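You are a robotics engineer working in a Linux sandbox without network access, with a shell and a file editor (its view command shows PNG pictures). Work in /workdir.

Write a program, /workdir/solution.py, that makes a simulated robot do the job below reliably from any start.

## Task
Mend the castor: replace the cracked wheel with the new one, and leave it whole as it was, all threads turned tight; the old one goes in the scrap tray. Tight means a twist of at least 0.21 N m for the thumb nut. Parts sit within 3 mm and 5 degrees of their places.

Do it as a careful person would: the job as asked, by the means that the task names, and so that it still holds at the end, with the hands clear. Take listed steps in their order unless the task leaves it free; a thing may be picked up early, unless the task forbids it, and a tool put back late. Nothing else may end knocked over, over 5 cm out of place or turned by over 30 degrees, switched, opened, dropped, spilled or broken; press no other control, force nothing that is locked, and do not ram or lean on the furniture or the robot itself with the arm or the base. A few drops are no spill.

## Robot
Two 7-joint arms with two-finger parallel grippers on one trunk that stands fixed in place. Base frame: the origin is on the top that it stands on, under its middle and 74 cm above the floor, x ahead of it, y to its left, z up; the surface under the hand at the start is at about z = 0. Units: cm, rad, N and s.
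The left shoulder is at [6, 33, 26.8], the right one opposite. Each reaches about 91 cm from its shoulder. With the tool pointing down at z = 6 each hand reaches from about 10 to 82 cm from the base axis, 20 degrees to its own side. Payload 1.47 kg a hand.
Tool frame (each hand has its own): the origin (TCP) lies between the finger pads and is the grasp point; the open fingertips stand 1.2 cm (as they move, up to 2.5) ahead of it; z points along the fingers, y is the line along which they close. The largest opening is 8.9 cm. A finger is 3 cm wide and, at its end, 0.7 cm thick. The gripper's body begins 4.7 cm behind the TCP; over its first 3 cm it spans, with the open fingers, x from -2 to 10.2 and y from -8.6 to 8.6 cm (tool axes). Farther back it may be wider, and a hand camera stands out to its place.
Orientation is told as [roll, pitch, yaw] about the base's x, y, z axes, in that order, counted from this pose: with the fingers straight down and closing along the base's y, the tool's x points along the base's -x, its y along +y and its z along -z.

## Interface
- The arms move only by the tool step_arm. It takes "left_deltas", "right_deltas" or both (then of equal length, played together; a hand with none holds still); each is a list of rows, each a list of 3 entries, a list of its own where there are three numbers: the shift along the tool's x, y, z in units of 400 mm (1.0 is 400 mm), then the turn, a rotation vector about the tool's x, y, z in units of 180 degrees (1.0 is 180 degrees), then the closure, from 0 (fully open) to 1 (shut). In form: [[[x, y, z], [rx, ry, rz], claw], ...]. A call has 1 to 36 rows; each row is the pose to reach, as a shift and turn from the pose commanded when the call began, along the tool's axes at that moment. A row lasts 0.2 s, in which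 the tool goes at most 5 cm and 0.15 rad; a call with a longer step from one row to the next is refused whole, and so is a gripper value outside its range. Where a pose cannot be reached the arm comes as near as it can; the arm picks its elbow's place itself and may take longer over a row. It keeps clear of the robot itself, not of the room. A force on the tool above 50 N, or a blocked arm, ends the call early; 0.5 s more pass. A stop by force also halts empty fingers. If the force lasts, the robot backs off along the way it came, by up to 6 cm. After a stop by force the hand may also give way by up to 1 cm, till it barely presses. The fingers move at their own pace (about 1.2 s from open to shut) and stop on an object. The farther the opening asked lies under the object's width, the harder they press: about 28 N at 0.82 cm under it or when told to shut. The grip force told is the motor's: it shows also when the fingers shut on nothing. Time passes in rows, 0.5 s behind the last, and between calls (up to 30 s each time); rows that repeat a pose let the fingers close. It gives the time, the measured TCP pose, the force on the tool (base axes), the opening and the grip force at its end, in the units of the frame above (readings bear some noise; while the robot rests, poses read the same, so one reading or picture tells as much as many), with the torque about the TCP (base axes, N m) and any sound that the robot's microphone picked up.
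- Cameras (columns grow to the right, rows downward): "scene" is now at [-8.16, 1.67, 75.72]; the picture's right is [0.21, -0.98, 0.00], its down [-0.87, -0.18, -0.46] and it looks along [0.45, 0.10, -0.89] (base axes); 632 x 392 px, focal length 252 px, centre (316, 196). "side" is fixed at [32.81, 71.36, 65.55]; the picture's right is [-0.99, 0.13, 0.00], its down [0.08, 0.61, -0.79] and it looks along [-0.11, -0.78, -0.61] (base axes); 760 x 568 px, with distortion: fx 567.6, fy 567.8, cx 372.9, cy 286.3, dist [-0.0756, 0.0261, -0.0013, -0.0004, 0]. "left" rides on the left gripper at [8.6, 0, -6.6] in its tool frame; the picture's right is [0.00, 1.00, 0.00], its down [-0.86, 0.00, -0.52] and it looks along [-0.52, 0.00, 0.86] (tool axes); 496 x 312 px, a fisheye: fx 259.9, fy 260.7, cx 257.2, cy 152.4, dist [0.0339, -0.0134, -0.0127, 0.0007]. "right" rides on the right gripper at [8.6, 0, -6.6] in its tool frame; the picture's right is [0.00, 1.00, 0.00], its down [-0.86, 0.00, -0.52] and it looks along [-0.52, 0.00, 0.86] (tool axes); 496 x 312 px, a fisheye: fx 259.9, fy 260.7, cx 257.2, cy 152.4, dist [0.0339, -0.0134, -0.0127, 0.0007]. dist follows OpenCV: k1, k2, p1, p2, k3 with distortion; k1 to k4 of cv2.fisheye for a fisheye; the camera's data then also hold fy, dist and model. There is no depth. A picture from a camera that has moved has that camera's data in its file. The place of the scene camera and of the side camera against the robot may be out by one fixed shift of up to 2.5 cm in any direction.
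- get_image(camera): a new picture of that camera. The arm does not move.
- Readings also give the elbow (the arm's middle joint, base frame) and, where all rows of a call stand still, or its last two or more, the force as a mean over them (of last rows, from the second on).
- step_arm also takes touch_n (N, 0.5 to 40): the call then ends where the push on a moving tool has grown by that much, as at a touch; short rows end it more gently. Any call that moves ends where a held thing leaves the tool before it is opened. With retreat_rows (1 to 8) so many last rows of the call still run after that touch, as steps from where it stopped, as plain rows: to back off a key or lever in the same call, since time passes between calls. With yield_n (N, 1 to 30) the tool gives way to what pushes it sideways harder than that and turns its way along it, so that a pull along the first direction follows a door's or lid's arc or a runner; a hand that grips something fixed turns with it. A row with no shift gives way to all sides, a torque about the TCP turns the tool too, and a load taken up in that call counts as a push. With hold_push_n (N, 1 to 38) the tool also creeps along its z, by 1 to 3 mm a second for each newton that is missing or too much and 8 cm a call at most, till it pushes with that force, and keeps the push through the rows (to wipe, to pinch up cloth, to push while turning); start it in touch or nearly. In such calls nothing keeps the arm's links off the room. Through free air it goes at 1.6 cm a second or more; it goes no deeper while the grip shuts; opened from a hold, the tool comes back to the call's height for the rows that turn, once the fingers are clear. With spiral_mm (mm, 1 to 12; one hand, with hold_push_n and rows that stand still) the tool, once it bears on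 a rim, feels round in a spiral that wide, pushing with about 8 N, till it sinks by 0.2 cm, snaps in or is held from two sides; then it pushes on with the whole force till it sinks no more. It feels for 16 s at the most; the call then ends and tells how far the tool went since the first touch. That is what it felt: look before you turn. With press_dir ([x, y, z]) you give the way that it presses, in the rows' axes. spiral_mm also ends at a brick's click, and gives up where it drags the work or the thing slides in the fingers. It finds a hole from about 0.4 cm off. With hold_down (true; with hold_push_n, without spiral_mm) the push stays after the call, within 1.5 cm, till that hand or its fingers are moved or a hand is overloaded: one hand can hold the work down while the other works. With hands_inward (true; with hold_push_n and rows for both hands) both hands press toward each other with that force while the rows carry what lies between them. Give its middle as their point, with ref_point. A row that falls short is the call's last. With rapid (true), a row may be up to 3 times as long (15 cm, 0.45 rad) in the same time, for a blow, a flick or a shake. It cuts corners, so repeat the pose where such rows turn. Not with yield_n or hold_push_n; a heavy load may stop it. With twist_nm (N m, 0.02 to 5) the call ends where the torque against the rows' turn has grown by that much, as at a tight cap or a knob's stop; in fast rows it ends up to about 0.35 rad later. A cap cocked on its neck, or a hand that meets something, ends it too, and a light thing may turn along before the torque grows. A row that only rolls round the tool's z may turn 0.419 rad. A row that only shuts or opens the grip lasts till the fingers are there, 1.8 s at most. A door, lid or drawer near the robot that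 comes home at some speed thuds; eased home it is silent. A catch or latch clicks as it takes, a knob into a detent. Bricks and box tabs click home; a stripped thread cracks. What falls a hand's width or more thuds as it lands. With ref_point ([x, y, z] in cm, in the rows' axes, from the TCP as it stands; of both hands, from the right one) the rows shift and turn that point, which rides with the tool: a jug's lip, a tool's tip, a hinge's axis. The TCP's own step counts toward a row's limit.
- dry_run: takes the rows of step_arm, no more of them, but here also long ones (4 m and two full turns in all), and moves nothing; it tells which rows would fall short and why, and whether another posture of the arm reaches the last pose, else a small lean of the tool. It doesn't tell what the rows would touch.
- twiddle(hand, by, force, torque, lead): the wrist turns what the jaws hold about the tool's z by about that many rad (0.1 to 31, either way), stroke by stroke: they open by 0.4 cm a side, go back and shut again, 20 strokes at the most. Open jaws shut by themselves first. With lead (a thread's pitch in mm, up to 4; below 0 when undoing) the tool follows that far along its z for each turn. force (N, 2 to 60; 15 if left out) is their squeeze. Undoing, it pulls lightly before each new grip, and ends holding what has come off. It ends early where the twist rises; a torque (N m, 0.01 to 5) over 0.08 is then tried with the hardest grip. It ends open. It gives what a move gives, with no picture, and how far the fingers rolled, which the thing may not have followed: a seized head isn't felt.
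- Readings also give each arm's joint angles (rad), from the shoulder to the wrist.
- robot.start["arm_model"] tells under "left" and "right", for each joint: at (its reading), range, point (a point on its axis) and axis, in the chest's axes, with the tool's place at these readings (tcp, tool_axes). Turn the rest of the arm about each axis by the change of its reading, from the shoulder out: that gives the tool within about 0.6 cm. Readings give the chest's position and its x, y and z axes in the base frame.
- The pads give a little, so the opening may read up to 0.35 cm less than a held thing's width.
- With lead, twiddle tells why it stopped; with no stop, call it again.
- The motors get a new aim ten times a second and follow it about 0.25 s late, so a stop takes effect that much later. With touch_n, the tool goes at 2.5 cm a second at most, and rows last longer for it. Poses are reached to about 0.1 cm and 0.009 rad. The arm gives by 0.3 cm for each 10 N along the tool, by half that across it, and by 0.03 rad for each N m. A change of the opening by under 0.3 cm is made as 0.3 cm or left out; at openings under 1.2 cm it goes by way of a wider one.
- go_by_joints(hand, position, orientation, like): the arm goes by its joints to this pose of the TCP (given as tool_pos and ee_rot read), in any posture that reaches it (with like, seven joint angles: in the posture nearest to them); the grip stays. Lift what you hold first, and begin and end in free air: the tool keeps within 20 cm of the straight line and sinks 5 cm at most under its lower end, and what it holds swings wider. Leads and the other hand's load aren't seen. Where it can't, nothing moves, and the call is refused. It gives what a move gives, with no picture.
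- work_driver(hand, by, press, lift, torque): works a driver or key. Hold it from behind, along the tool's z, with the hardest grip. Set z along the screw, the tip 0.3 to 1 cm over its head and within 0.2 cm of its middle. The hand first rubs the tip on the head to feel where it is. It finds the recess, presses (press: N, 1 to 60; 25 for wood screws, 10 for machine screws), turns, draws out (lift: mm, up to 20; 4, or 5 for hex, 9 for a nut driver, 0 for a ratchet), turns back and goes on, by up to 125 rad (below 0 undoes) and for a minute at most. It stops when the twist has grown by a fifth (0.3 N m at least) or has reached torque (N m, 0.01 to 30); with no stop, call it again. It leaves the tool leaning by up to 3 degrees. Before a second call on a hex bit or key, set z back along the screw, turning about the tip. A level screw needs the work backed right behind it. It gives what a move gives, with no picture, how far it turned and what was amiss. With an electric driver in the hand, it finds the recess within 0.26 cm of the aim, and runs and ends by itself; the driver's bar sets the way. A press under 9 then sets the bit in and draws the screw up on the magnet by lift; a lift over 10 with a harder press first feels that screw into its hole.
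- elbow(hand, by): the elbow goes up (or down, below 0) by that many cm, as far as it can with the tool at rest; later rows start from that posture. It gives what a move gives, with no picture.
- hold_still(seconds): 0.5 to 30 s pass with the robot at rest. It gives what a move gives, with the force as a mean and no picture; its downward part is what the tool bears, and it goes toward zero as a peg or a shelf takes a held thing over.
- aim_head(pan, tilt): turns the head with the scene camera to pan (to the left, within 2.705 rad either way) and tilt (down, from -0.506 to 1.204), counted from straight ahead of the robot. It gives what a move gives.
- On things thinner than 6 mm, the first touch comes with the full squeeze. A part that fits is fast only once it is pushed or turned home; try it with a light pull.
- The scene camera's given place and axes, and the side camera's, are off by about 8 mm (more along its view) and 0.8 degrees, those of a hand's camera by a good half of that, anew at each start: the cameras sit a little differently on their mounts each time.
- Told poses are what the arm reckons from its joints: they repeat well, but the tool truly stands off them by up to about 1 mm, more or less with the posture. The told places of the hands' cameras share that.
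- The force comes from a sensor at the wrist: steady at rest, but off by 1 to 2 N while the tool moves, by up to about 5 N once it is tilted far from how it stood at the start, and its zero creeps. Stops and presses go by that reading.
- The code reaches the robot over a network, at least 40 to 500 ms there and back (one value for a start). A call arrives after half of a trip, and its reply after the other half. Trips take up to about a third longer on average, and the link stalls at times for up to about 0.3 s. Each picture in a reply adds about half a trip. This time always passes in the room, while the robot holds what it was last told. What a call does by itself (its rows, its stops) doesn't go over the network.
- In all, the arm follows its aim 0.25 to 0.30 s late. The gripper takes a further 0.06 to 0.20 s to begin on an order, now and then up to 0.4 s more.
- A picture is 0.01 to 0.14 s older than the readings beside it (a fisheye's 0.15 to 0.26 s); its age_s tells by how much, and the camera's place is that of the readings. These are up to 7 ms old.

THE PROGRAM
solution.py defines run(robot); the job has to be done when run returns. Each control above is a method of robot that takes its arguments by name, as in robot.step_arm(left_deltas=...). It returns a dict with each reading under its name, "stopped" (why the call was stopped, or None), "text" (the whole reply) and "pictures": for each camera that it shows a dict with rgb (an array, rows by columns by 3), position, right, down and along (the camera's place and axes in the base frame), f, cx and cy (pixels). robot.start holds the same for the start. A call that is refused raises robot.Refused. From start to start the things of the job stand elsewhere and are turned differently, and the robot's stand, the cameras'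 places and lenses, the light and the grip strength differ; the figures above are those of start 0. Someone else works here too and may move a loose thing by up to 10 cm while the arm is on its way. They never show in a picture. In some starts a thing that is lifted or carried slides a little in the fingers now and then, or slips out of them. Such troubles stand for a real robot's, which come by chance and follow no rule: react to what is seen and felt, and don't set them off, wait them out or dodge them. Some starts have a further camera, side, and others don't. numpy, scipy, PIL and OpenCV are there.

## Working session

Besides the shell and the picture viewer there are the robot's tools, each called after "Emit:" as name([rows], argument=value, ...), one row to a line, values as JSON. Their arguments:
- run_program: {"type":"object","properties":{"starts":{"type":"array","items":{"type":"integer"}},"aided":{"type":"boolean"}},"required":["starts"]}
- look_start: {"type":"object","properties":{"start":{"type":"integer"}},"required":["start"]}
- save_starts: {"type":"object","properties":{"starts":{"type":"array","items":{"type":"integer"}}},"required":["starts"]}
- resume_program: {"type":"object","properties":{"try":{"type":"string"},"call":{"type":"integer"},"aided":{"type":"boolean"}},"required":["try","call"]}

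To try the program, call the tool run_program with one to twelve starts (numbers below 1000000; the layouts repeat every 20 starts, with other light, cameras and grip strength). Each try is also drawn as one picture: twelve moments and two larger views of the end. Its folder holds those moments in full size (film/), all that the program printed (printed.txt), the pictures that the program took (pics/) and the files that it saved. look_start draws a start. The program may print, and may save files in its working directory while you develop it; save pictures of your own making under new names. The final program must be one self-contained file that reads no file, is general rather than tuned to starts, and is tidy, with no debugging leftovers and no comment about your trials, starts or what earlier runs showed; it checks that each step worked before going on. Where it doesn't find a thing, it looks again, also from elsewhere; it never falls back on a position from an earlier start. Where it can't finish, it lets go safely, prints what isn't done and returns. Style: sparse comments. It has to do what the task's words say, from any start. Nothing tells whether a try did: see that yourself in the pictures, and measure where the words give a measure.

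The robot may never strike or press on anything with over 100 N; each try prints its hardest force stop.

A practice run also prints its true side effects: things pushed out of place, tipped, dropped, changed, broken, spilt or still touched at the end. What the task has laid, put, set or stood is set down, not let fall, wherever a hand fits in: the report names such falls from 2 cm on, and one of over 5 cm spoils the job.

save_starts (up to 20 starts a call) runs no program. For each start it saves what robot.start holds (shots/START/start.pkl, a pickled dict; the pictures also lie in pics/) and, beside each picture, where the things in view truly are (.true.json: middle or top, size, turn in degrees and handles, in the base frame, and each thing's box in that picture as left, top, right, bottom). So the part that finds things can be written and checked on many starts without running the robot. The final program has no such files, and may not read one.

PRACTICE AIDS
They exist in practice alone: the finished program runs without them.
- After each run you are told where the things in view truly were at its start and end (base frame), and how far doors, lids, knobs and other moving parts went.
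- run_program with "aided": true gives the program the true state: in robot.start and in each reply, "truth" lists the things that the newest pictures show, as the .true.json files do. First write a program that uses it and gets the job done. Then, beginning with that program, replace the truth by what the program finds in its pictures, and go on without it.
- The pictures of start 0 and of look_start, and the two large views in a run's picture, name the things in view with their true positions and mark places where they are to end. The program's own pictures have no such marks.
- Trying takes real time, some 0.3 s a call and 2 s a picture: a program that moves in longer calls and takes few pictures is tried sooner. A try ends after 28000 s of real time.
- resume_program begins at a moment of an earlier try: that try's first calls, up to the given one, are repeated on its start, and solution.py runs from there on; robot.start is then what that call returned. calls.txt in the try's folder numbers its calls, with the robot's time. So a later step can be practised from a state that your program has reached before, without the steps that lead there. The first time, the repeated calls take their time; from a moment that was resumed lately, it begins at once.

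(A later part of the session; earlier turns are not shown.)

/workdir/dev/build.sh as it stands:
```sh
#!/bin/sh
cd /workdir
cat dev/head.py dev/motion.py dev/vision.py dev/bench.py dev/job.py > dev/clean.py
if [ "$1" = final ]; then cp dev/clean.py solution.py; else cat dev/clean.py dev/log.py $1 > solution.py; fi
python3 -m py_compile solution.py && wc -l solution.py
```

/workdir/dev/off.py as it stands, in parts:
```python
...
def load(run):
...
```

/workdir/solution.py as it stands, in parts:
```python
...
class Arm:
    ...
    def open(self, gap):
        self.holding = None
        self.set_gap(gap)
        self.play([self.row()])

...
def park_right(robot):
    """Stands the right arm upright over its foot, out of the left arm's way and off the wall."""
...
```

```bash
cd /workdir; cat dev/vision.py
```

```text
# Tones are log(red/green), log(blue/green) and log(green), less those of the table.
def ramp(value, low, high):
    return np.clip((value - low) / (high - low), 0, 1)


def red(tones):
    return ramp(tones[..., 0], 0.18, 0.45) * ramp(tones[..., 1], -0.5, -0.3)


def redness(tones):
    return np.exp(tones[..., 2]) * (np.exp(tones[..., 0]) - 1)


def yellow(tones):
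    return ramp(tones[..., 1] - 0.5 * np.clip(tones[..., 2], 0, 0.6), -0.3, -0.6) * ramp(tones[..., 0], 0.8, 0.55)


def black(tones):
    return ramp(tones[..., 2] - 2 * np.minimum(tones[..., 1], 0.2), -0.5, -0.8) * ramp(np.abs(tones[..., 0]), 0.25, 0.15)


def pale(tones):
    return ramp(tones[..., 1], 0.06, 0.12) * ramp(tones[..., 1], 0.4, 0.3) * ramp(tones[..., 2], -0.6, -0.3)


def bare(tones):
    return (ramp(np.abs(tones[..., 0]), 0.13, 0.08) * ramp(tones[..., 1], 0.12, 0.08)
            * ramp(tones[..., 1], -0.35, -0.25) * ramp(tones[..., 2], -1.1, -0.85))


def whitish(tones):
    shade = tones[..., 2] - cv2.blur(tones[..., 2], (61, 61))
    return np.clip(tones[..., 1], -0.05, 0.22) * ramp(tones[..., 1], 0.42, 0.3) * ramp(shade, -0.45, -0.15) / 0.16


def light(tones):
    return tones[..., 2]


def edgy(tones):
    return ramp(np.hypot(*np.gradient(tones[..., 2])), 0.02, 0.07)


def seam(tones):
    soft = cv2.GaussianBlur(tones, (0, 0), 1.0)
    return ramp(3 * np.hypot(*np.gradient(soft[..., 1])) + np.hypot(*np.gradient(soft[..., 2])), 0.025, 0.05)


def blue(tones):
    return ramp(tones[..., 1], 0.35, 0.55)


def grid(centre, half, step):
    line = np.arange(-round(half / step), round(half / step) + 1) * step
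    return np.stack(np.meshgrid(centre[0] + line, centre[1] + line, indexing='ij'), -1)


class View:
    """A picture of the hand camera, with the fingers blanked out."""

    def __init__(self, picture, pos, rot, gap):
        self.picture, self.layers = picture, {}
        self.origin = np.array(picture['position'], float)
        self.axes = np.array([picture['right'], picture['down'], picture['along']], float)
        logs = np.log(cv2.GaussianBlur(picture['rgb'].astype(np.float32), (0, 0), 0.8) + 4)
        self.tones = np.dstack([logs[..., 0] - logs[..., 1], logs[..., 2] - logs[..., 1], logs[..., 1]])
        rows, columns = np.indices(logs.shape[:2])
        self.clear = (np.hypot(columns - picture['cx'], rows - picture['cy']) < 1.0 * picture['f']).astype(np.float32)
        tip = tip_reach(gap) + 0.7
        for side in (-1, 1):
            corners = np.array([(x, side * (gap / 2 + y), z) for x in (-2.0, 2.2)
                                for y, z in ((-0.6, tip), (1.6, tip), (-0.6, -3.5), (5.5, -3.5))])
            outline = self.pixels(pos + corners @ rot.T, np.zeros(6))
            cv2.fillConvexPoly(self.clear, cv2.convexHull(outline.astype(np.int32)), 0)

    def pixels(self, points, mount):
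        local = ((points - self.origin) @ self.axes.T - mount[:3]) @ Rotation.from_rotvec(mount[3:]).as_matrix()
        across = np.hypot(local[..., 0], local[..., 1]) + 1e-9
        angle = np.minimum(np.arctan2(across, local[..., 2]), 1.3)
        bent = angle * np.polyval([*self.picture['dist'][::-1], 1], angle ** 2) / across
        return (local[..., :2] * bent[..., None] * [self.picture['f'], self.picture['fy']]
                + [self.picture['cx'], self.picture['cy']])


class Eye:
    """Finds things in views. It learns the table's colour and how the camera sits on the hand."""

    def __init__(self, views):
        self.mount = np.zeros(6)
        tones = np.concatenate([view.tones[view.clear > 0][::7] for view in views])
        self.table = np.median(tones, 0)
        for _ in range(8):
            self.table = np.median(tones[np.hypot(*(tones - self.table)[:, :2].T) < 0.07], 0)

    def sample(self, view, colour, points):
        """A colour's strength at these points, and where they can be seen."""
        if colour not in view.layers:
            view.layers[colour] = colour(view.tones - self.table).astype(np.float32)
        where = view.pixels(points, self.mount).astype(np.float32)
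        return (cv2.remap(view.layers[colour], where, None, cv2.INTER_LINEAR),
                cv2.remap(view.clear, where, None, cv2.INTER_LINEAR) > 0.99)

    def plan(self, views, colour, cells, z):
        """A colour seen from above on the plane at height z; steep rays count most."""
        total, weight = np.zeros((2,) + cells.shape[:2], np.float32)
        for view in views:
            values, seen = self.sample(view, colour, lifted(cells, z))
            slope = np.linalg.norm(cells - view.origin[:2], axis=-1) / (view.origin[2] - z)
            share = seen / (1 + slope ** 2) ** 4
            total, weight = total + share * values, weight + share
        return (total / np.maximum(weight, 1e-9)).astype(np.float32), (weight > 0).astype(np.float32)

    def rings(self, views, cells):
        """Gives a function for the mean of a colour on a ring round each cell."""
        step = cells[1, 0, 0] - cells[0, 0, 0]

        def ring(colour, z, inner, outer):
            values, seen = self.plan(views, colour, cells, z)
            radius = np.linalg.norm(grid((0, 0), outer + step, step), axis=-1)
            kernel = ramp(radius, outer + step / 2, outer - step / 2) * ramp(radius, inner - step / 2, inner + step / 2)
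            kernel = (kernel / kernel.sum()).astype(np.float32)
            total, share = (cv2.filter2D(v, -1, kernel, borderType=cv2.BORDER_CONSTANT) for v in (values, seen))
            return total / np.maximum(share, 0.7)
        return ring

    def find(self, views, look, centre, half, step, floor=0.0, allowed=lambda cells: True):
        """The best place within a square for a look that stands at this height, and its score from 0 to 1."""
        cells = grid(centre, half + 7, step)
        score = look(self.rings(views, cells), floor) * (np.abs(cells - centre).max(-1) <= half) * allowed(cells)
        best = cells[np.unravel_index(score.argmax(), score.shape)]
        weight = np.maximum(score - 0.8 * score.max(), 0) * (np.linalg.norm(cells - best, axis=-1) < 1.5) + 1e-12
        return (cells * weight[..., None]).sum((0, 1)) / weight.sum(), float(score.max())

    def find_tray(self, views, centre, half, empty=True):
        """The tray's middle, its turn and a score, from its rim and, while it is empty, its plain floor."""
        step = 0.4
        cells = grid(centre, half + 14, step)
        ring, edges = self.rings(views, cells), self.plan(views, edgy, cells, TRAY_HEIGHT)[0]
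        likely = np.abs(cells - centre).max(-1) <= half
        if empty:
            likely = (likely * ramp(ring(pale, 0.4, 0, 5.5), 0.35, 0.6) * ramp(ring(edgy, 0.4, 0, 5), 0.2, 0.08)
                      * ramp(ring(bare, 0, 12, 14), 0.25, 0.45))
        best = (np.array(centre, float), 0.0, 0.0)
        for turn in np.radians(np.arange(0, 180, 3)):
            outline = ramp(np.abs(outside(grid((0, 0), 12, step), turn, TRAY) + 0.15), 0.6, 0.2)
            score = cv2.filter2D(edges, -1, (outline / outline.sum()).astype(np.float32)) * likely
            if score.max() > best[2]:
                best = (cells[np.unravel_index(score.argmax(), score.shape)], turn, float(score.max()))
        return best

    def find_pose(self, views, part, place):
        """Where a small part lies on the table and which way its top points, from the edges of its faces, and a score."""
        step, profile, axes = SHAPES[part]
        patch, spots, centre = grid((0, 0), 57 * step, step), grid(place, 20 * step, step), np.r_[place, 15 * step]
        scores = np.zeros((len(axes),) + spots.shape[:2])
        for view in views:
            ray, distance = unit(centre - view.origin), np.linalg.norm(centre - view.origin)
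            frame = np.array([unit(np.cross(ray, UP)), np.cross(unit(np.cross(ray, UP)), ray), ray])
            image, seen = self.sample(view, light, centre + patch @ frame[:2])
            edges = edge_field(image, 0.025) * seen[..., None]
            edges -= cv2.GaussianBlur(edges, (0, 0), 3)
            for score, axis in zip(scores, axes):
                across = unit(np.cross(axis, [0.6, 0.64, 0.48]))
                rings = np.array([radius * spokes(32) @ [across, np.cross(axis, across)] + z * axis for radius, z in profile])
                local = rings @ frame.T
                fit = cv2.matchTemplate(edges, sketch(local / (1 + local[..., 2:] / distance) / step), cv2.TM_CCORR)
                where = (lifted(spots, -rings[..., 2].min()) - centre) @ frame[1::-1].T / step + len(fit) // 2
                score += cv2.remap(fit, where.astype(np.float32), None, cv2.INTER_LINEAR) / len(views)
        best, *spot = np.unravel_index(scores.argmax(), scores.shape)
        return spots[tuple(spot)], axes[best], float(scores.max())

    def wheel_fits(self, views, centres, axes):
        """How well the red in the views fits a wheel at each of these middles, with its hub along these axes."""
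        across = np.cross(axes, [0.6, 0.64, 0.48])
        across /= np.linalg.norm(across, axis=1, keepdims=True)
        circles = spokes(12) @ np.stack([across, np.cross(axes, across)], 1)
        fits = np.zeros(len(axes))
        for view in views:
            rays = view.origin - centres
            facing = (rays * axes).sum(1) / np.linalg.norm(rays, axis=1)
            for side, rings in WHEEL_FACES.items():
                for radius, z, weight in rings:
                    values, seen = self.sample(view, red, (centres + z * axes)[:, None] + radius * circles)
                    fits += weight * ramp(side * facing, 0.0, 0.2) * ((values - 0.4) * seen).mean(1) / len(views)
        return fits

    def find_wheel(self, views, near):
        """The middle and the axis of a wheel that lies any way near a point, and a score."""
        random, best = np.random.default_rng(0), []
        for side in np.vstack([UP, -UP, lifted(spokes(5), 0)]):
            elite, spread = np.r_[near, 5 * side][None], 2.0
            for _ in range(12):
                trials = elite[random.integers(len(elite), size=400)] + random.normal(0, spread, (400, 6))
                trials[:, 3:] *= 5 / np.linalg.norm(trials[:, 3:], axis=1, keepdims=True)
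                fits = self.wheel_fits(views, trials[:, :3], trials[:, 3:] / 5)
                elite, spread = trials[np.argsort(fits)[-12:]], 0.74 * spread
            best.append((elite.mean(0)[:3], unit(elite.mean(0)[3:]), float(fits.max())))
        return max(best, key=lambda fit: fit[2])

    def rim(self, view, centre, z):
        """Pixels on the edge between a wheel's red rim and its tyre."""
        rays, radii = spokes(48), RIM + np.arange(-0.9, 0.9, 0.03)
        values, seen = self.sample(view, redness, lifted(centre + rays[:, None] * radii[:, None], z))
        fall = -np.gradient(cv2.GaussianBlur(values, (0, 0), 2, sigmaY=0.01), axis=1)
        good = seen.all(1) & (fall.max(1) > 0.35 * np.percentile(fall.max(1), 75))
        return view.pixels(lifted(centre + rays * radii[fall.argmax(1), None], z), self.mount)[good]

    def calibrate(self, views, axle):
        """Fits the camera's mount and the axle's place to the old wheel's rim, seen from all round."""
        z = WHEEL.seat + RIM_HEIGHT
        places = [self.find([view], castor_look, axle, 2.5, 0.15)[0] for view in views]
        edges = [self.rim(view, place, z) for view, place in zip(views, places)]
        circle = spokes(180)[np.arange(181) % 180]

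        def misfit(values):
            errors = [values[:3] / 0.4, values[3:6] / 0.01, [(values[8] - RIM) / 0.05]]
            for view, pixels in zip(views, edges):
                line = view.pixels(lifted(values[6:8] + values[8] * circle, z), values[:6])
                nearest = np.linalg.norm(pixels[:, None] - line[:-1], axis=-1).argmin(1)
                along, off = line[nearest + 1] - line[nearest], pixels - line[nearest]
                errors.append((along[:, 0] * off[:, 1] - along[:, 1] * off[:, 0]) / np.linalg.norm(along, axis=1))
            return np.concatenate(errors)
        fit = least_squares(misfit, np.r_[self.mount, np.mean(places, 0), RIM], loss='soft_l1', x_scale='jac')
        self.mount = fit.x[:6]
        return fit.x[6:8], float(np.median(np.abs(fit.fun)))


def turned(offsets, turn):
    return offsets @ np.array([[np.cos(turn), -np.sin(turn)], [np.sin(turn), np.cos(turn)]])


def outside(offsets, turn, box):
    """The distance outward from a turned box, given by two corners."""
    local = turned(offsets, turn)
    return np.maximum(box[0] - local, local - box[1]).max(-1)


def edge_field(image, faint):
    """Each pixel's edge direction as a vector at twice its angle, so that dark on light equals light on dark."""
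    down, right = np.gradient(np.atleast_3d(image), axis=(0, 1))
    field = ((right + 1j * down) ** 2).sum(-1)
    field /= np.abs(field) + faint ** 2
    return np.dstack([field.real, field.imag]).astype(np.float32)


def sketch(rings, size=71):
    """The edge field of a turned solid, given by rings of points (row, column, depth) about its middle."""
    image, faces = np.zeros((size, size), np.uint8), np.arange(1, len(rings))
    for face in faces if rings[0, :, 2].mean() > rings[-1, :, 2].mean() else faces[::-1]:
        corners = 16 * (rings[face - 1:face + 1, :, 1::-1].reshape(-1, 2) + size // 2)
        cv2.fillConvexPoly(image, cv2.convexHull(corners.astype(np.int32)), int(face), shift=4)
    return unit(edge_field(cv2.GaussianBlur((image[..., None] == faces).astype(np.float32), (0, 0), 1.0), 0.25))


def rests(slant):
    """The ways that a small part's top can point: up, down, level, and at a slant all round."""
    return np.vstack([UP, -UP, lifted(spokes(24), 0), lifted(spokes(24), slant) / np.hypot(1, slant)])


def wheel_look(ring, z, inner=2.0):
    z += RIM_HEIGHT
    return ring(red, z, inner, RIM - 0.1) * (1 - ring(red, z, RIM + 0.15, 4.9))


def red_look(ring, z):
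    return 1.5 * ring(red, z + RIM_HEIGHT, 0, 3.2)


def castor_look(ring, z):
    return wheel_look(ring, z + WHEEL.seat, 2.9) * ramp(ring(yellow, z + NUT.seat + 1.2, 0, 2.2), 0.01, 0.08)


def guard_look(ring, z):
    return ring(black, z + 0.6, 0.8, 2.5) * (1 - ring(black, z + 0.6, 2.7, 3.6))


def nut_look(ring, z):
    return ring(yellow, z + 1.1, 0.5, 1.5) * (1 - ring(yellow, z + 1.1, 1.7, 2.8))


def cap_look(ring, z):
    contrast = ring(whitish, z + 1.3, 0, 0.8) - ring(whitish, z + 1.3, 1.3, 2.3)
    return np.clip(contrast, 0, 1.2) * ramp(ring(light, z + 1.3, 0, 0.8) - ring(light, z + 1.3, 1.2, 1.9), -0.05, 0.12)


# Rings as (radius, height about the middle, weight of red on it), for the hub's side and the underside.
WHEEL_FACES = {1: ((0.9, 1.8, -0.3), (1.45, 1.4, 0.5), (3.65, 0.4, 0.8), (4.2, 0.5, -0.7)),
               -1: ((2.4, -1.8, 0.4), (3.65, -1.8, 0.7), (4.2, -1.8, -0.7))}
# The size of a pixel in a sketch, the profile as (radius, height about the middle) from the underside up, and the rests.
SHAPES = {CAP: (0.06, ((0, -0.9), (BORE, -0.9), (0.9, -0.9), (0.9, 0.45), (0.45, 0.9), (0, 0.9)), rests(-1.0)),
          NUT: (0.06, ((0, -0.8), (BORE, -0.8), (0.93, -0.8), (0.93, -0.2), (1.5, -0.2), (1.5, 0.8), (BORE, 0.8), (0, 0.8)),
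                rests(0.95)),
          GUARD: (0.1, ((0, -0.5), (BORE, -0.5), (2.5, -0.5), (2.5, 0.5), (BORE, 0.5), (0, 0.5)),
                  np.vstack([UP, lifted(spokes(24), 0)]))}
```

Emit:
run_program(starts=[232,233,234,235,236,237,238,239,240,241,242,243])

```text
start 232: the program ran to its end; ended at 758 s after 388 calls; force stops 0; side effects: none; picture: runs/049_start232/film.png
truly, at the start (base frame, cm): new wheel middle [28.1, -27.6, 1.8], turned 8.0 degrees; thread guard middle [22.9, -4.9, 9.6], turned -90.0 degrees; thumb nut middle [22.9, -4.9, 10.9], turned -90.0 degrees; axle cap middle [22.9, -4.9, 12.8], turned -90.0 degrees; cracked wheel middle [22.9, -4.9, 7.2], turned -90.0 degrees; castor scrap top [22.9, 25.1, 0.4], turned -90.0 degrees; leaflet middle [52.2, -21.2, 13.3], turned -94.0 degrees; scrap tray middle [22.9, 25.1, 2.0], turned -90.0 degrees
truly, at the end (base frame, cm): new wheel middle [22.9, -4.8, 7.2], turned 58.0 degrees; thread guard middle [22.8, -4.9, 9.6], turned -112.0 degrees; thumb nut middle [22.9, -4.9, 10.9], turned 7.0 degrees; axle cap middle [22.9, -4.9, 12.8], turned -89.0 degrees; cracked wheel middle [22.9, 24.8, 2.2], turned -73.0 degrees; castor scrap top [22.9, 25.1, 0.4], turned -90.0 degrees; leaflet middle [52.2, -21.2, 13.3], turned -94.0 degrees; scrap tray middle [22.9, 25.1, 2.0], turned -90.0 degrees
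Trying again: the nut left the fingers.
The castor is mended.

start 233: the program ran to its end; ended at 718 s after 385 calls; force stops 0; side effects: none; picture: runs/049_start233/film.png
truly, at the start (base frame, cm): new wheel middle [37.4, -20.1, 1.8], turned -107.0 degrees; thread guard middle [32.9, -4.9, 9.6], turned -90.0 degrees; thumb nut middle [32.9, -4.9, 10.9], turned -90.0 degrees; axle cap middle [32.9, -4.9, 12.8], turned -90.0 degrees; cracked wheel middle [32.9, -4.9, 7.2], turned -90.0 degrees; castor scrap top [32.9, 25.1, 0.4], turned -90.0 degrees; leaflet middle [60.9, -20.4, 13.3], turned -88.0 degrees; scrap tray middle [32.9, 25.1, 2.0], turned -90.0 degrees
truly, at the end (base frame, cm): new wheel middle [32.9, -4.8, 7.2], turned -104.0 degrees; thread guard middle [32.9, -4.8, 9.6], turned -125.0 degrees; thumb nut middle [32.9, -4.9, 10.9], turned -44.0 degrees; axle cap middle [32.9, -4.9, 12.8], turned -114.0 degrees; cracked wheel middle [33.2, 24.8, 2.2], turned -86.0 degrees; castor scrap top [32.9, 25.1, 0.4], turned -90.0 degrees; leaflet middle [60.9, -20.4, 13.3], turned -88.0 degrees; scrap tray middle [32.9, 25.1, 2.0], turned -90.0 degrees
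Trying again: the cap is not as it was left.
The castor is mended.

start 234: the program ran to its end; ended at 711 s after 338 calls; force stops 0; side effects: none; picture: runs/049_start234/film.png
truly, at the start (base frame, cm): new wheel middle [13.1, -17.5, 1.8], turned 173.0 degrees; thread guard middle [32.9, 5.1, 9.6], turned -90.0 degrees; thumb nut middle [32.9, 5.1, 10.9], turned -90.0 degrees; axle cap middle [32.9, 5.1, 12.8], turned -90.0 degrees; cracked wheel middle [32.9, 5.1, 7.2], turned -90.0 degrees; castor scrap top [32.9, 35.1, 0.4], turned -90.0 degrees; scrap tray middle [32.9, 35.1, 2.0], turned -90.0 degrees; leaflet middle [53.8, -0.2, 13.3], turned -91.0 degrees
truly, at the end (base frame, cm): new wheel middle [32.9, 5.1, 7.2], turned 11.0 degrees; thread guard middle [33.0, 5.1, 9.6], turned -132.0 degrees; thumb nut middle [32.9, 5.1, 10.9], turned -125.0 degrees; axle cap middle [32.9, 5.1, 12.8], turned -135.0 degrees; cracked wheel middle [33.2, 34.8, 2.2], turned -85.0 degrees; castor scrap top [32.9, 35.1, 0.4], turned -90.0 degrees; leaflet middle [53.8, -0.2, 13.3], turned -91.0 degrees; scrap tray middle [32.9, 35.1, 2.0], turned -90.0 degrees
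Trying again: the new wheel needs a fresh grip.
The castor is mended.

start 235: the program ran to its end; ended at 667 s after 390 calls; force stops 0; side effects: none; picture: runs/049_start235/film.png
truly, at the start (base frame, cm): new wheel middle [20.7, -32.1, 1.8], turned 143.0 degrees; thread guard middle [27.9, 0.1, 9.6], turned -90.0 degrees; thumb nut middle [27.9, 0.1, 10.9], turned -90.0 degrees; axle cap middle [27.9, 0.1, 12.8], turned -90.0 degrees; cracked wheel middle [27.9, 0.1, 7.2], turned -90.0 degrees; castor scrap top [27.9, 30.1, 0.4], turned -90.0 degrees; leaflet middle [55.7, -6.0, 13.3], turned -88.0 degrees; scrap tray middle [27.9, 30.1, 2.0], turned -90.0 degrees
truly, at the end (base frame, cm): new wheel middle [27.9, 0.1, 7.2], turned 155.0 degrees; thread guard middle [27.8, 0.1, 9.6], turned -159.0 degrees; thumb nut middle [27.9, 0.1, 10.9], turned -21.0 degrees; axle cap middle [27.9, 0.1, 12.8], turned -57.0 degrees; cracked wheel middle [28.0, 30.0, 2.2], turned -98.0 degrees; castor scrap top [27.9, 30.1, 0.4], turned -90.0 degrees; leaflet middle [55.7, -6.0, 13.3], turned -88.0 degrees; scrap tray middle [27.9, 30.1, 2.0], turned -90.0 degrees
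Trying again: the new wheel is not as it was left.
The castor is mended.

start 236: the program ran to its end; ended at 665 s after 315 calls; force stops 0; side effects: none; picture: runs/049_start236/film.png
truly, at the start (base frame, cm): new wheel middle [28.8, -25.8, 1.8], turned -156.0 degrees; thread guard middle [27.9, 0.1, 9.6], turned -90.0 degrees; thumb nut middle [27.9, 0.1, 10.9], turned -90.0 degrees; axle cap middle [27.9, 0.1, 12.8], turned -90.0 degrees; cracked wheel middle [27.9, 0.1, 7.2], turned -90.0 degrees; castor scrap top [27.9, 30.1, 0.4], turned -90.0 degrees; leaflet middle [54.2, -11.7, 13.3], turned -90.0 degrees; scrap tray middle [27.9, 30.1, 2.0], turned -90.0 degrees
truly, at the end (base frame, cm): new wheel middle [27.8, 0.1, 7.2], turned -147.0 degrees; thread guard middle [28.0, 0.1, 9.6], turned -168.0 degrees; thumb nut middle [27.9, 0.1, 10.9], turned -64.0 degrees; axle cap middle [27.9, 0.1, 12.8], turned -135.0 degrees; cracked wheel middle [29.2, 29.6, 2.2], turned -132.0 degrees; castor scrap top [28.0, 30.1, 0.4], turned -90.0 degrees; leaflet middle [54.2, -11.7, 13.3], turned -90.0 degrees; scrap tray middle [28.0, 30.1, 2.0], turned -90.0 degrees
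The castor is mended.

start 237: the program ran to its end; ended at 671 s after 384 calls; force stops 0; side effects: none; picture: runs/049_start237/film.png
truly, at the start (base frame, cm): new wheel middle [27.7, -23.5, 1.8], turned -149.0 degrees; thread guard middle [32.9, 0.1, 9.6], turned -90.0 degrees; thumb nut middle [32.9, 0.1, 10.9], turned -90.0 degrees; axle cap middle [32.9, 0.1, 12.8], turned -90.0 degrees; cracked wheel middle [32.9, 0.1, 7.2], turned -90.0 degrees; castor scrap top [32.9, 30.1, 0.4], turned -90.0 degrees; leaflet middle [58.0, -17.0, 13.3], turned -89.0 degrees; scrap tray middle [32.9, 30.1, 2.0], turned -90.0 degrees
truly, at the end (base frame, cm): new wheel middle [32.9, 0.1, 7.2], turned 173.0 degrees; thread guard middle [32.9, 0.2, 9.6], turned 169.0 degrees; thumb nut middle [32.9, 0.1, 10.9], turned -84.0 degrees; axle cap middle [32.9, 0.1, 12.8], turned -101.0 degrees; cracked wheel middle [32.8, 29.9, 2.2], turned -91.0 degrees; castor scrap top [32.9, 30.1, 0.4], turned -90.0 degrees; leaflet middle [58.0, -17.0, 13.3], turned -89.0 degrees; scrap tray middle [32.9, 30.1, 2.0], turned -90.0 degrees
Trying again: the nut is not as it was left.
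The castor is mended.

start 238: the program ran to its end; ended at 679 s after 302 calls; force stops 0; side effects: none; picture: runs/049_start238/film.png
truly, at the start (base frame, cm): new wheel middle [32.2, -25.8, 1.8], turned -115.0 degrees; thread guard middle [27.9, -9.9, 9.6], turned -90.0 degrees; thumb nut middle [27.9, -9.9, 10.9], turned -90.0 degrees; axle cap middle [27.9, -9.9, 12.8], turned -90.0 degrees; cracked wheel middle [27.9, -9.9, 7.2], turned -90.0 degrees; castor scrap top [27.9, 20.1, 0.4], turned -90.0 degrees; leaflet middle [52.5, -16.5, 13.3], turned -92.0 degrees; scrap tray middle [27.9, 20.1, 2.0], turned -90.0 degrees
truly, at the end (base frame, cm): new wheel middle [27.9, -9.8, 7.2], turned -117.0 degrees; thread guard middle [27.9, -9.9, 9.6], turned 171.0 degrees; thumb nut middle [27.9, -9.9, 10.9], turned -131.0 degrees; axle cap middle [27.9, -9.9, 12.8], turned -179.0 degrees; cracked wheel middle [28.1, 20.0, 2.2], turned -99.0 degrees; castor scrap top [27.9, 20.1, 0.4], turned -90.0 degrees; leaflet middle [52.5, -16.5, 13.3], turned -92.0 degrees; scrap tray middle [27.9, 20.1, 2.0], turned -90.0 degrees
The castor is mended.

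start 239: the program ran to its end; ended at 7 s after 4 calls; force stops 0; side effects: none; picture: runs/049_start239/film.png
truly, at the start (base frame, cm): new wheel middle [28.4, -5.8, 1.8], turned -103.0 degrees; thread guard middle [22.9, 10.1, 9.6], turned -90.0 degrees; thumb nut middle [22.9, 10.1, 10.9], turned -90.0 degrees; axle cap middle [22.9, 10.1, 12.8], turned -90.0 degrees; cracked wheel middle [22.9, 10.1, 7.2], turned -90.0 degrees; castor scrap top [22.9, 40.1, 0.4], turned -90.0 degrees; leaflet middle [49.4, -2.5, 13.3], turned -84.0 degrees; scrap tray middle [22.9, 40.1, 2.0], turned -90.0 degrees
truly, at the end (base frame, cm): new wheel middle [28.4, -5.8, 1.8], turned -103.0 degrees; thread guard middle [22.9, 10.1, 9.6], turned -90.0 degrees; thumb nut middle [22.9, 10.1, 10.9], turned -90.0 degrees; axle cap middle [22.9, 10.1, 12.8], turned -90.0 degrees; cracked wheel middle [22.9, 10.1, 7.2], turned -90.0 degrees; castor scrap top [22.9, 40.1, 0.4], turned -90.0 degrees; leaflet middle [49.4, -2.5, 13.3], turned -84.0 degrees
Stopped: the right arm cannot be stood aside. Not done: find the castor; pull off the cap; undo the nut; take off the guard; put the cracked wheel in the tray; fit the new wheel; fit the guard; tighten the nut; press on the cap.

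start 240: the program ran to its end; ended at 580 s after 317 calls; force stops 0; side effects: none; picture: runs/049_start240/film.png
truly, at the start (base frame, cm): new wheel middle [30.7, -20.9, 1.8], turned 149.0 degrees; thread guard middle [32.9, -4.9, 9.6], turned -90.0 degrees; thumb nut middle [32.9, -4.9, 10.9], turned -90.0 degrees; axle cap middle [32.9, -4.9, 12.8], turned -90.0 degrees; cracked wheel middle [32.9, -4.9, 7.2], turned -90.0 degrees; castor scrap top [32.9, 25.1, 0.4], turned -90.0 degrees; leaflet middle [55.0, -25.1, 13.3], turned -80.0 degrees; scrap tray middle [32.9, 25.1, 2.0], turned -90.0 degrees
truly, at the end (base frame, cm): new wheel middle [32.9, -4.9, 7.2], turned 103.0 degrees; thread guard middle [32.9, -5.0, 9.6], turned -124.0 degrees; thumb nut middle [32.9, -4.9, 10.9], turned -66.0 degrees; axle cap middle [32.9, -4.9, 12.8], turned -180.0 degrees; cracked wheel middle [33.2, 24.7, 2.2], turned -86.0 degrees; castor scrap top [32.9, 25.1, 0.4], turned -90.0 degrees; leaflet middle [55.0, -25.1, 13.3], turned -80.0 degrees; scrap tray middle [32.9, 25.1, 2.0], turned -90.0 degrees
The castor is mended.

start 241: the program ran to its end; ended at 625 s after 326 calls; force stops 0; side effects: none; picture: runs/049_start241/film.png
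truly, at the start (base frame, cm): new wheel middle [42.8, -22.9, 1.8], turned -162.0 degrees; thread guard middle [32.9, -4.9, 9.6], turned -90.0 degrees; thumb nut middle [32.9, -4.9, 10.9], turned -90.0 degrees; axle cap middle [32.9, -4.9, 12.8], turned -90.0 degrees; cracked wheel middle [32.9, -4.9, 7.2], turned -90.0 degrees; castor scrap top [32.9, 25.1, 0.4], turned -90.0 degrees; scrap tray middle [32.9, 25.1, 2.0], turned -90.0 degrees; leaflet middle [62.4, -17.5, 13.3], turned -90.0 degrees
truly, at the end (base frame, cm): new wheel middle [32.9, -4.9, 7.2], turned -136.0 degrees; thread guard middle [32.8, -4.9, 9.6], turned -134.0 degrees; thumb nut middle [32.9, -4.9, 10.9], turned -65.0 degrees; axle cap middle [32.9, -4.9, 12.8], turned -79.0 degrees; cracked wheel middle [32.8, 24.8, 2.2], turned -86.0 degrees; castor scrap top [32.9, 25.1, 0.4], turned -90.0 degrees; leaflet middle [62.4, -17.5, 13.3], turned -90.0 degrees; scrap tray middle [32.9, 25.1, 2.0], turned -90.0 degrees
The castor is mended.

start 242: the program ran to its end; ended at 915 s after 528 calls; force stops 0; side effects: none; picture: runs/049_start242/film.png
truly, at the start (base frame, cm): new wheel middle [33.2, -20.5, 1.8], turned -167.0 degrees; thread guard middle [27.9, -4.9, 9.6], turned -90.0 degrees; thumb nut middle [27.9, -4.9, 10.9], turned -90.0 degrees; axle cap middle [27.9, -4.9, 12.8], turned -90.0 degrees; cracked wheel middle [27.9, -4.9, 7.2], turned -90.0 degrees; castor scrap top [27.9, 25.1, 0.4], turned -90.0 degrees; scrap tray middle [27.9, 25.1, 2.0], turned -90.0 degrees; leaflet middle [56.4, -15.3, 13.3], turned -96.0 degrees
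truly, at the end (base frame, cm): new wheel middle [28.0, -4.9, 7.2], turned -164.0 degrees; thread guard middle [27.9, -4.9, 9.6], turned -154.0 degrees; thumb nut middle [27.9, -4.9, 10.9], turned 143.0 degrees; axle cap middle [27.9, -4.9, 12.8], turned -136.0 degrees; cracked wheel middle [28.1, 24.8, 2.2], turned -107.0 degrees; castor scrap top [27.9, 25.1, 0.4], turned -90.0 degrees; leaflet middle [56.4, -15.3, 13.3], turned -96.0 degrees; scrap tray middle [27.9, 25.1, 2.0], turned -90.0 degrees
Trying again: the nut left the fingers.
Trying again: the cap is not as it was left.
The castor is mended.

start 243: the program ran to its end; ended at 626 s after 339 calls; force stops 0; side effects: none; picture: runs/049_start243/film.png
truly, at the start (base frame, cm): new wheel middle [31.2, -38.5, 1.8], turned -40.0 degrees; thread guard middle [32.9, -4.9, 9.6], turned -90.0 degrees; thumb nut middle [32.9, -4.9, 10.9], turned -90.0 degrees; axle cap middle [32.9, -4.9, 12.8], turned -90.0 degrees; cracked wheel middle [32.9, -4.9, 7.2], turned -90.0 degrees; castor scrap top [32.9, 25.1, 0.4], turned -90.0 degrees; leaflet middle [55.2, -29.2, 13.3], turned -90.0 degrees; scrap tray middle [32.9, 25.1, 2.0], turned -90.0 degrees
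truly, at the end (base frame, cm): new wheel middle [32.8, -4.9, 7.2], turned -159.0 degrees; thread guard middle [33.0, -4.9, 9.6], turned 168.0 degrees; thumb nut middle [32.9, -4.9, 10.9], turned -95.0 degrees; axle cap middle [32.9, -4.9, 12.8], turned -146.0 degrees; cracked wheel middle [32.9, 24.8, 2.2], turned -86.0 degrees; castor scrap top [32.9, 25.1, 0.4], turned -90.0 degrees; leaflet middle [55.2, -29.2, 13.3], turned -90.0 degrees; scrap tray middle [32.9, 25.1, 2.0], turned -90.0 degrees
Trying again: the new wheel needs a fresh grip.
The castor is mended.
```

```bash
cd /workdir; cat runs/049_start239/calls.txt; ls runs/049_start239 runs/049_start239/film; cat dev/ex23.py
```

```text
1 3.9 s step_arm
2 4.7 s step_arm
3 5.8 s step_arm
4 6.6 s step_arm
runs/049_start239:
calls.txt
film
film.png
pics
printed.txt
solution.py

runs/049_start239/film:
00_0s.png
01_0s.png
02_0s.png
03_6s.png
04_6s.png
05_6s.png
06_6s.png
07_6s.png
08_6s.png
09_7s.png
10_7s.png
11_7s.png


def run(robot):
    """Only the first moves of both arms."""
    robot = Proxy(robot); job = Job(robot)
    job.arm.last = park_right(robot)
    job.go_home()
    print(np.round(robot.start['right_tool_pos']), CALLS[0], np.round(job.arm.last['right_joint angles'], 2), np.round(job.arm.last['left_joint angles'], 2), 'REFUSED' in open('log.txt').read())
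```

View /workdir/runs/049_start239/film.png

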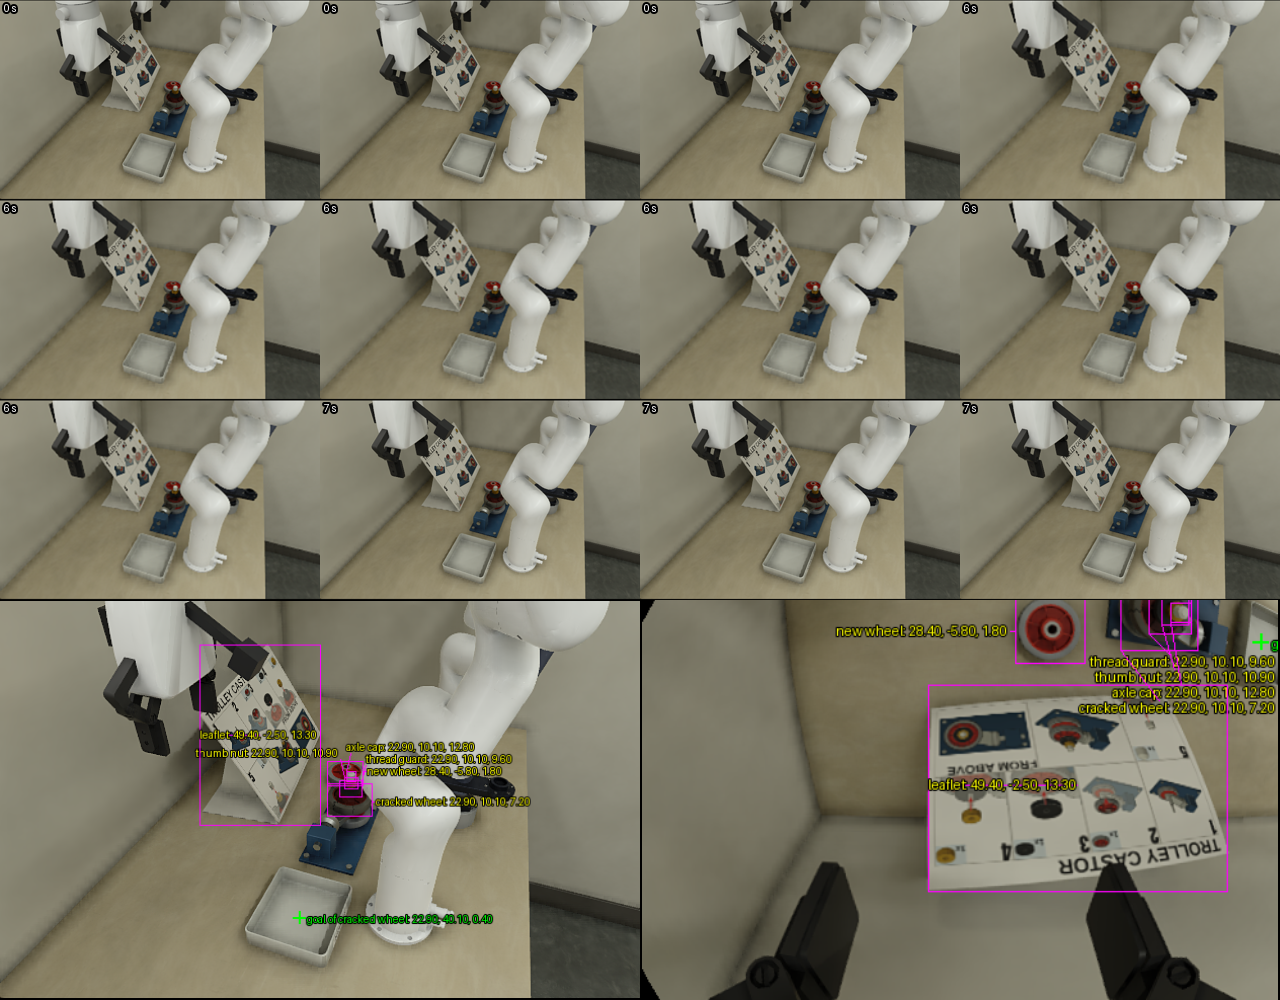

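Emit:
save_starts(starts=[239])

```text
shots/239: start.pkl, pics/000_scene.true.json, pics/000_right.true.json, pics/000_left.true.json, pics/000_side.true.json
```

```bash
cd /workdir; python3 - <<'EOF'
import pickle, glob, numpy as np
s = pickle.load(open('shots/239/start.pkl','rb'))
print(s['text'][:1200])
print()
rows=[]
for f in sorted(glob.glob('shots/*/start.pkl'), key=lambda f:int(f.split('/')[1])):
    s = pickle.load(open(f,'rb'))
    n=int(f.split('/')[1])
    print(n, n%20, s['left_tool_pos'], s['left_ee_rot'], s['right_tool_pos'], s['right_ee_rot'])
EOF
cat > dev/ex25.py <<'EOF'


def run(robot):
    """Shows the replies of the first moves."""
    class Loud:
        start, Refused = robot.start, robot.Refused
        def __getattr__(self, name):
            def call(**kw):
                try: r = getattr(robot, name)(**kw)
                except robot.Refused as e: print('REFUSED', name, e); raise
                print(name, r['text'])
                return r
            return call
    try: park_right(Loud())
    except Trouble as t: print(t)
EOF
dev/build.sh dev/ex25.py; cp runs/049_start239/solution.py /tmp/final049.py
```

```text
clock: 0.0
left_tool_pos: [32.23, 50.01, 39.83]
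left_ee_rot: [0.002, 0.004, 0.0]
left_contact_force: [0.0, 0.0, 0.0]
left_moment: [0.0, 0.0, 0.0]
left_finger_gap: 8.89
left_finger_force: 0.1
left_joint angles: [-0.792, -0.529, 0.148, 2.035, 0.072, 1.634, 2.482]
left_elbow: [-0.69, 25.1, 54.7]
right_tool_pos: [38.47, 7.19, 38.41]
right_ee_rot: [0.0, 0.0, 0.001]
right_contact_force: [0.1, -0.1, 0.0]
right_moment: [0.02, 0.02, 0.0]
right_finger_gap: 8.89
right_finger_force: 0.0
right_joint angles: [1.044, 0.164, -0.175, 1.395, 0.028, 1.585, -2.271]
right_elbow: [11.79, -24.89, 54.91]
chest position: [-0.02, -0.01, 26.81]
chest axes: [[1.0, 0.0, 0.0], [0.0, 1.0, 0.0], [0.0, 0.0, 1.0]]

0 0 [37.12, 12.4, 40.3] [0.0, 0.0, 0.0] [34.54, -18.36, 34.77] [0.0, 0.002, 0.0]
1 1 [36.16, 15.07, 41.12] [0.0, 0.0, -0.002] [34.87, -17.76, 35.93] [0.0, 0.0, 0.0]
2 2 [36.54, 14.15, 38.05] [0.0, 0.0, 0.0] [35.35, -16.84, 35.56] [-0.002, 0.0, 0.0]
3 3 [36.91, 13.17, 39.99] [0.0, 0.0, 0.0] [34.55, -18.43, 39.23] [0.0, 0.0, 0.0]
4 4 [32.03, 22.49, 41.19] [0.0, -0.002, 0.0] [46.15, -3.13, 33.94] [0.0, -0.002, 0.0]
5 5 [37.44, 11.29, 32.49] [0.0, 0.0, -0.002] [36.28, -14.61, 38.79] [-0.002, 0.002, 0.002]
6 6 [39.91, 23.52, 42.0] [0.0, -0.001, 0.002] [38.04, -9.29, 32.1] [-0.002, -0.002, 0.003]
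7 7 [36.94, 27.9, 40.16] [0.0, 0.0, 0.002] [39.17, -0.48, 39.08] [-0.002, -0.002, 0.004]
8 8 [37.79, 10.32, 34.81] [0.0, 0.0, 0.0] [33.15, -20.85, 38.4] [0.0, 0.001, 0.0]
9 9 [38.22, 8.52, 32.49] [0.0, 0.0, 0.0] [34.52, -18.55, 40.18] [0.0, 0.0, 0.0]
10 10 [31.22, 23.6, 41.6] [0.0, 0.0, -0.001] [38.37, -7.83, 36.54] [0.0, 0.0, 0.0]
11 11 [38.81, 5.48, 29.18] [0.002, -0.001, 0.004] [37.93, -26.52, 35.99] [0.0, -0.002, 0.002]
12 12 [38.38, 7.68, 38.11] [0.0, 0.001, 0.0] [34.83, -17.88, 41.77] [0.0, 0.0, 0.0]
13 13 [36.75, 13.69, 34.35] [0.0, 0.002, 0.005] [33.86, -19.76, 39.23] [-0.002, 0.002, 0.0]
14 14 [37.48, 27.27, 40.5] [0.0, 0.002, 0.002] [38.05, -9.21, 37.25] [0.0, 0.0, 0.0]
15 15 [36.72, 13.52, 37.58] [0.0, 0.0, 0.0] [34.77, -18.06, 39.11] [0.001, 0.002, -0.003]
16 16 [36.53, 14.18, 32.31] [0.0, 0.0, 0.0] [36.39, -14.45, 32.2] [0.0, 0.0, 0.0]
17 17 [35.1, 17.37, 34.92] [0.0, 0.0, 0.0] [37.07, -12.56, 38.53] [0.0, 0.0, -0.002]
18 18 [46.2, 2.85, 35.26] [-0.002, -0.002, 0.0] [37.56, -26.99, 32.64] [0.0, 0.0, 0.002]
19 19 [32.94, 42.0, 35.24] [0.0, 0.0, 0.0] [31.74, 4.27, 40.94] [0.0, 0.0, 0.0]
64 4 [33.44, 32.02, 34.74] [0.002, -0.002, 0.002] [46.0, -5.3, 34.64] [0.0, 0.0, 0.0]
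84 4 [33.42, 32.03, 35.13] [0.0, 0.0, 0.0] [46.26, -1.59, 31.88] [0.0, 0.0, 0.0]
124 4 [37.78, 26.67, 39.68] [0.002, 0.0, -0.004] [46.27, -1.86, 32.63] [0.0, 0.0, 0.0]
140 0 [37.93, 10.01, 34.41] [0.0, 0.0, 0.003] [33.77, -19.81, 34.71] [0.0, 0.0, 0.0]
141 1 [36.35, 14.53, 37.56] [0.0, 0.0, 0.0] [33.46, -20.49, 38.65] [-0.002, 0.0, -0.002]
142 2 [36.74, 13.52, 31.59] [0.0, 0.0, 0.0] [36.33, -14.69, 41.27] [0.0, 0.0, 0.002]
143 3 [37.08, 12.82, 33.33] [0.0, -0.002, 0.002] [34.89, -17.72, 32.65] [0.0, 0.0, 0.0]
144 4 [31.68, 23.04, 37.51] [0.0, 0.0, 0.002] [31.71, -4.5, 39.87] [0.0, 0.002, 0.0]
145 5 [37.07, 12.76, 35.7] [0.0, 0.0, 0.002] [33.89, -19.45, 40.76] [0.0, 0.002, 0.002]
146 6 [36.56, 28.36, 33.3] [0.0, 0.0, 0.0] [38.19, -8.71, 37.67] [0.0, 0.0, 0.0]
147 7 [39.82, 35.57, 32.28] [0.0, 0.0, 0.002] [39.05, -1.76, 40.86] [-0.002, 0.0, 0.002]
148 8 [37.42, 11.15, 42.03] [0.0, 0.002, 0.0] [33.68, -20.03, 35.39] [0.0, 0.0, 0.0]
149 9 [37.65, 10.98, 32.0] [0.0, 0.0, 0.002] [33.94, -19.54, 35.56] [0.002, 0.0, 0.001]
150 10 [37.76, 26.73, 32.45] [0.0, 0.0, 0.0] [31.82, -3.56, 41.3] [0.0, 0.002, 0.002]
151 11 [45.6, 7.83, 40.57] [0.0, 0.0, 0.0] [37.57, -26.96, 32.24] [0.0, -0.002, 0.002]
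152 12 [37.29, 11.95, 36.83] [0.0, 0.0, 0.0] [42.29, -25.18, 36.51] [-0.003, 0.0, 0.002]
164 4 [31.38, 23.27, 38.11] [0.0, 0.002, -0.002] [38.63, -6.63, 35.28] [0.0, 0.0, 0.0]
184 4 [35.57, 29.55, 36.99] [0.0, -0.002, -0.003] [38.49, -7.35, 34.24] [0.0, 0.0, 0.0]
204 4 [37.86, 26.67, 37.33] [0.0, 0.0, 0.002] [45.64, -7.73, 38.69] [0.0, 0.0, 0.0]
239 19 [32.23, 50.01, 39.83] [0.002, 0.004, 0.0] [38.47, 7.19, 38.41] [0.0, 0.0, 0.001]
1479 solution.py
```

Emit:
run_program(starts=[239])

```text
start 239: the program ran to its end; ended at 4 s after 1 calls; force stops 0; side effects: none; picture: runs/051_start239/film.png
truly, at the start (base frame, cm): new wheel middle [28.4, -5.8, 1.8], turned -103.0 degrees; thread guard middle [22.9, 10.1, 9.6], turned -90.0 degrees; thumb nut middle [22.9, 10.1, 10.9], turned -90.0 degrees; axle cap middle [22.9, 10.1, 12.8], turned -90.0 degrees; cracked wheel middle [22.9, 10.1, 7.2], turned -90.0 degrees; castor scrap top [22.9, 40.1, 0.4], turned -90.0 degrees; leaflet middle [49.4, -2.5, 13.3], turned -84.0 degrees; scrap tray middle [22.9, 40.1, 2.0], turned -90.0 degrees
truly, at the end (base frame, cm): new wheel middle [28.4, -5.8, 1.8], turned -103.0 degrees; thread guard middle [22.9, 10.1, 9.6], turned -90.0 degrees; thumb nut middle [22.9, 10.1, 10.9], turned -90.0 degrees; axle cap middle [22.9, 10.1, 12.8], turned -90.0 degrees; cracked wheel middle [22.9, 10.1, 7.2], turned -90.0 degrees; castor scrap top [22.9, 40.1, 0.4], turned -90.0 degrees; scrap tray middle [22.9, 40.1, 2.0], turned -90.0 degrees; leaflet middle [49.4, -2.5, 13.3], turned -84.0 degrees
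step_arm clock: 3.9
left_tool_pos: [32.26, 49.93, 39.83]
left_ee_rot: [0.002, 0.004, 0.0]
left_contact_force: [0.0, 0.1, 0.3]
left_moment: [-0.03, 0.01, 0.0]
left_finger_gap: 8.89
left_finger_force: 0.0
left_joint angles: [-0.792, -0.531, 0.15, 2.035, 0.072, 1.634, 2.484]
left_elbow: [-0.69, 25.1, 54.7]
right_tool_pos: [35.26, -17.5, 47.93]
right_ee_rot: [-0.004, 0.0, 0.012]
right_contact_force: [0.0, 0.0, -0.1]
right_moment: [0.01, 0.0, 0.0]
right_finger_gap: 8.89
right_finger_force: 0.0
right_joint angles: [0.911, -0.382, -0.288, 1.662, -0.112, 1.848, -2.541]
right_elbow: [3.3, -38.92, 55.92]
right joints allow a turn about the tool's z of: [5.934, -0.524]
the right forearm leant on something, up to 107 N
chest position: [-0.02, -0.02, 26.81]
chest axes: [[1.0, -0.0002, 0.0001], [0.0002, 1.0, -0.0002], [-0.0001, 0.0002, 1.0]]
hardest press of base, trunk or arm so far: 99 N
stops so far: 1
stopped in row 16 (right hand): the arm was blocked (forearm on something outside); the commanded pose is now the measured one
the right arm cannot be stood aside
```

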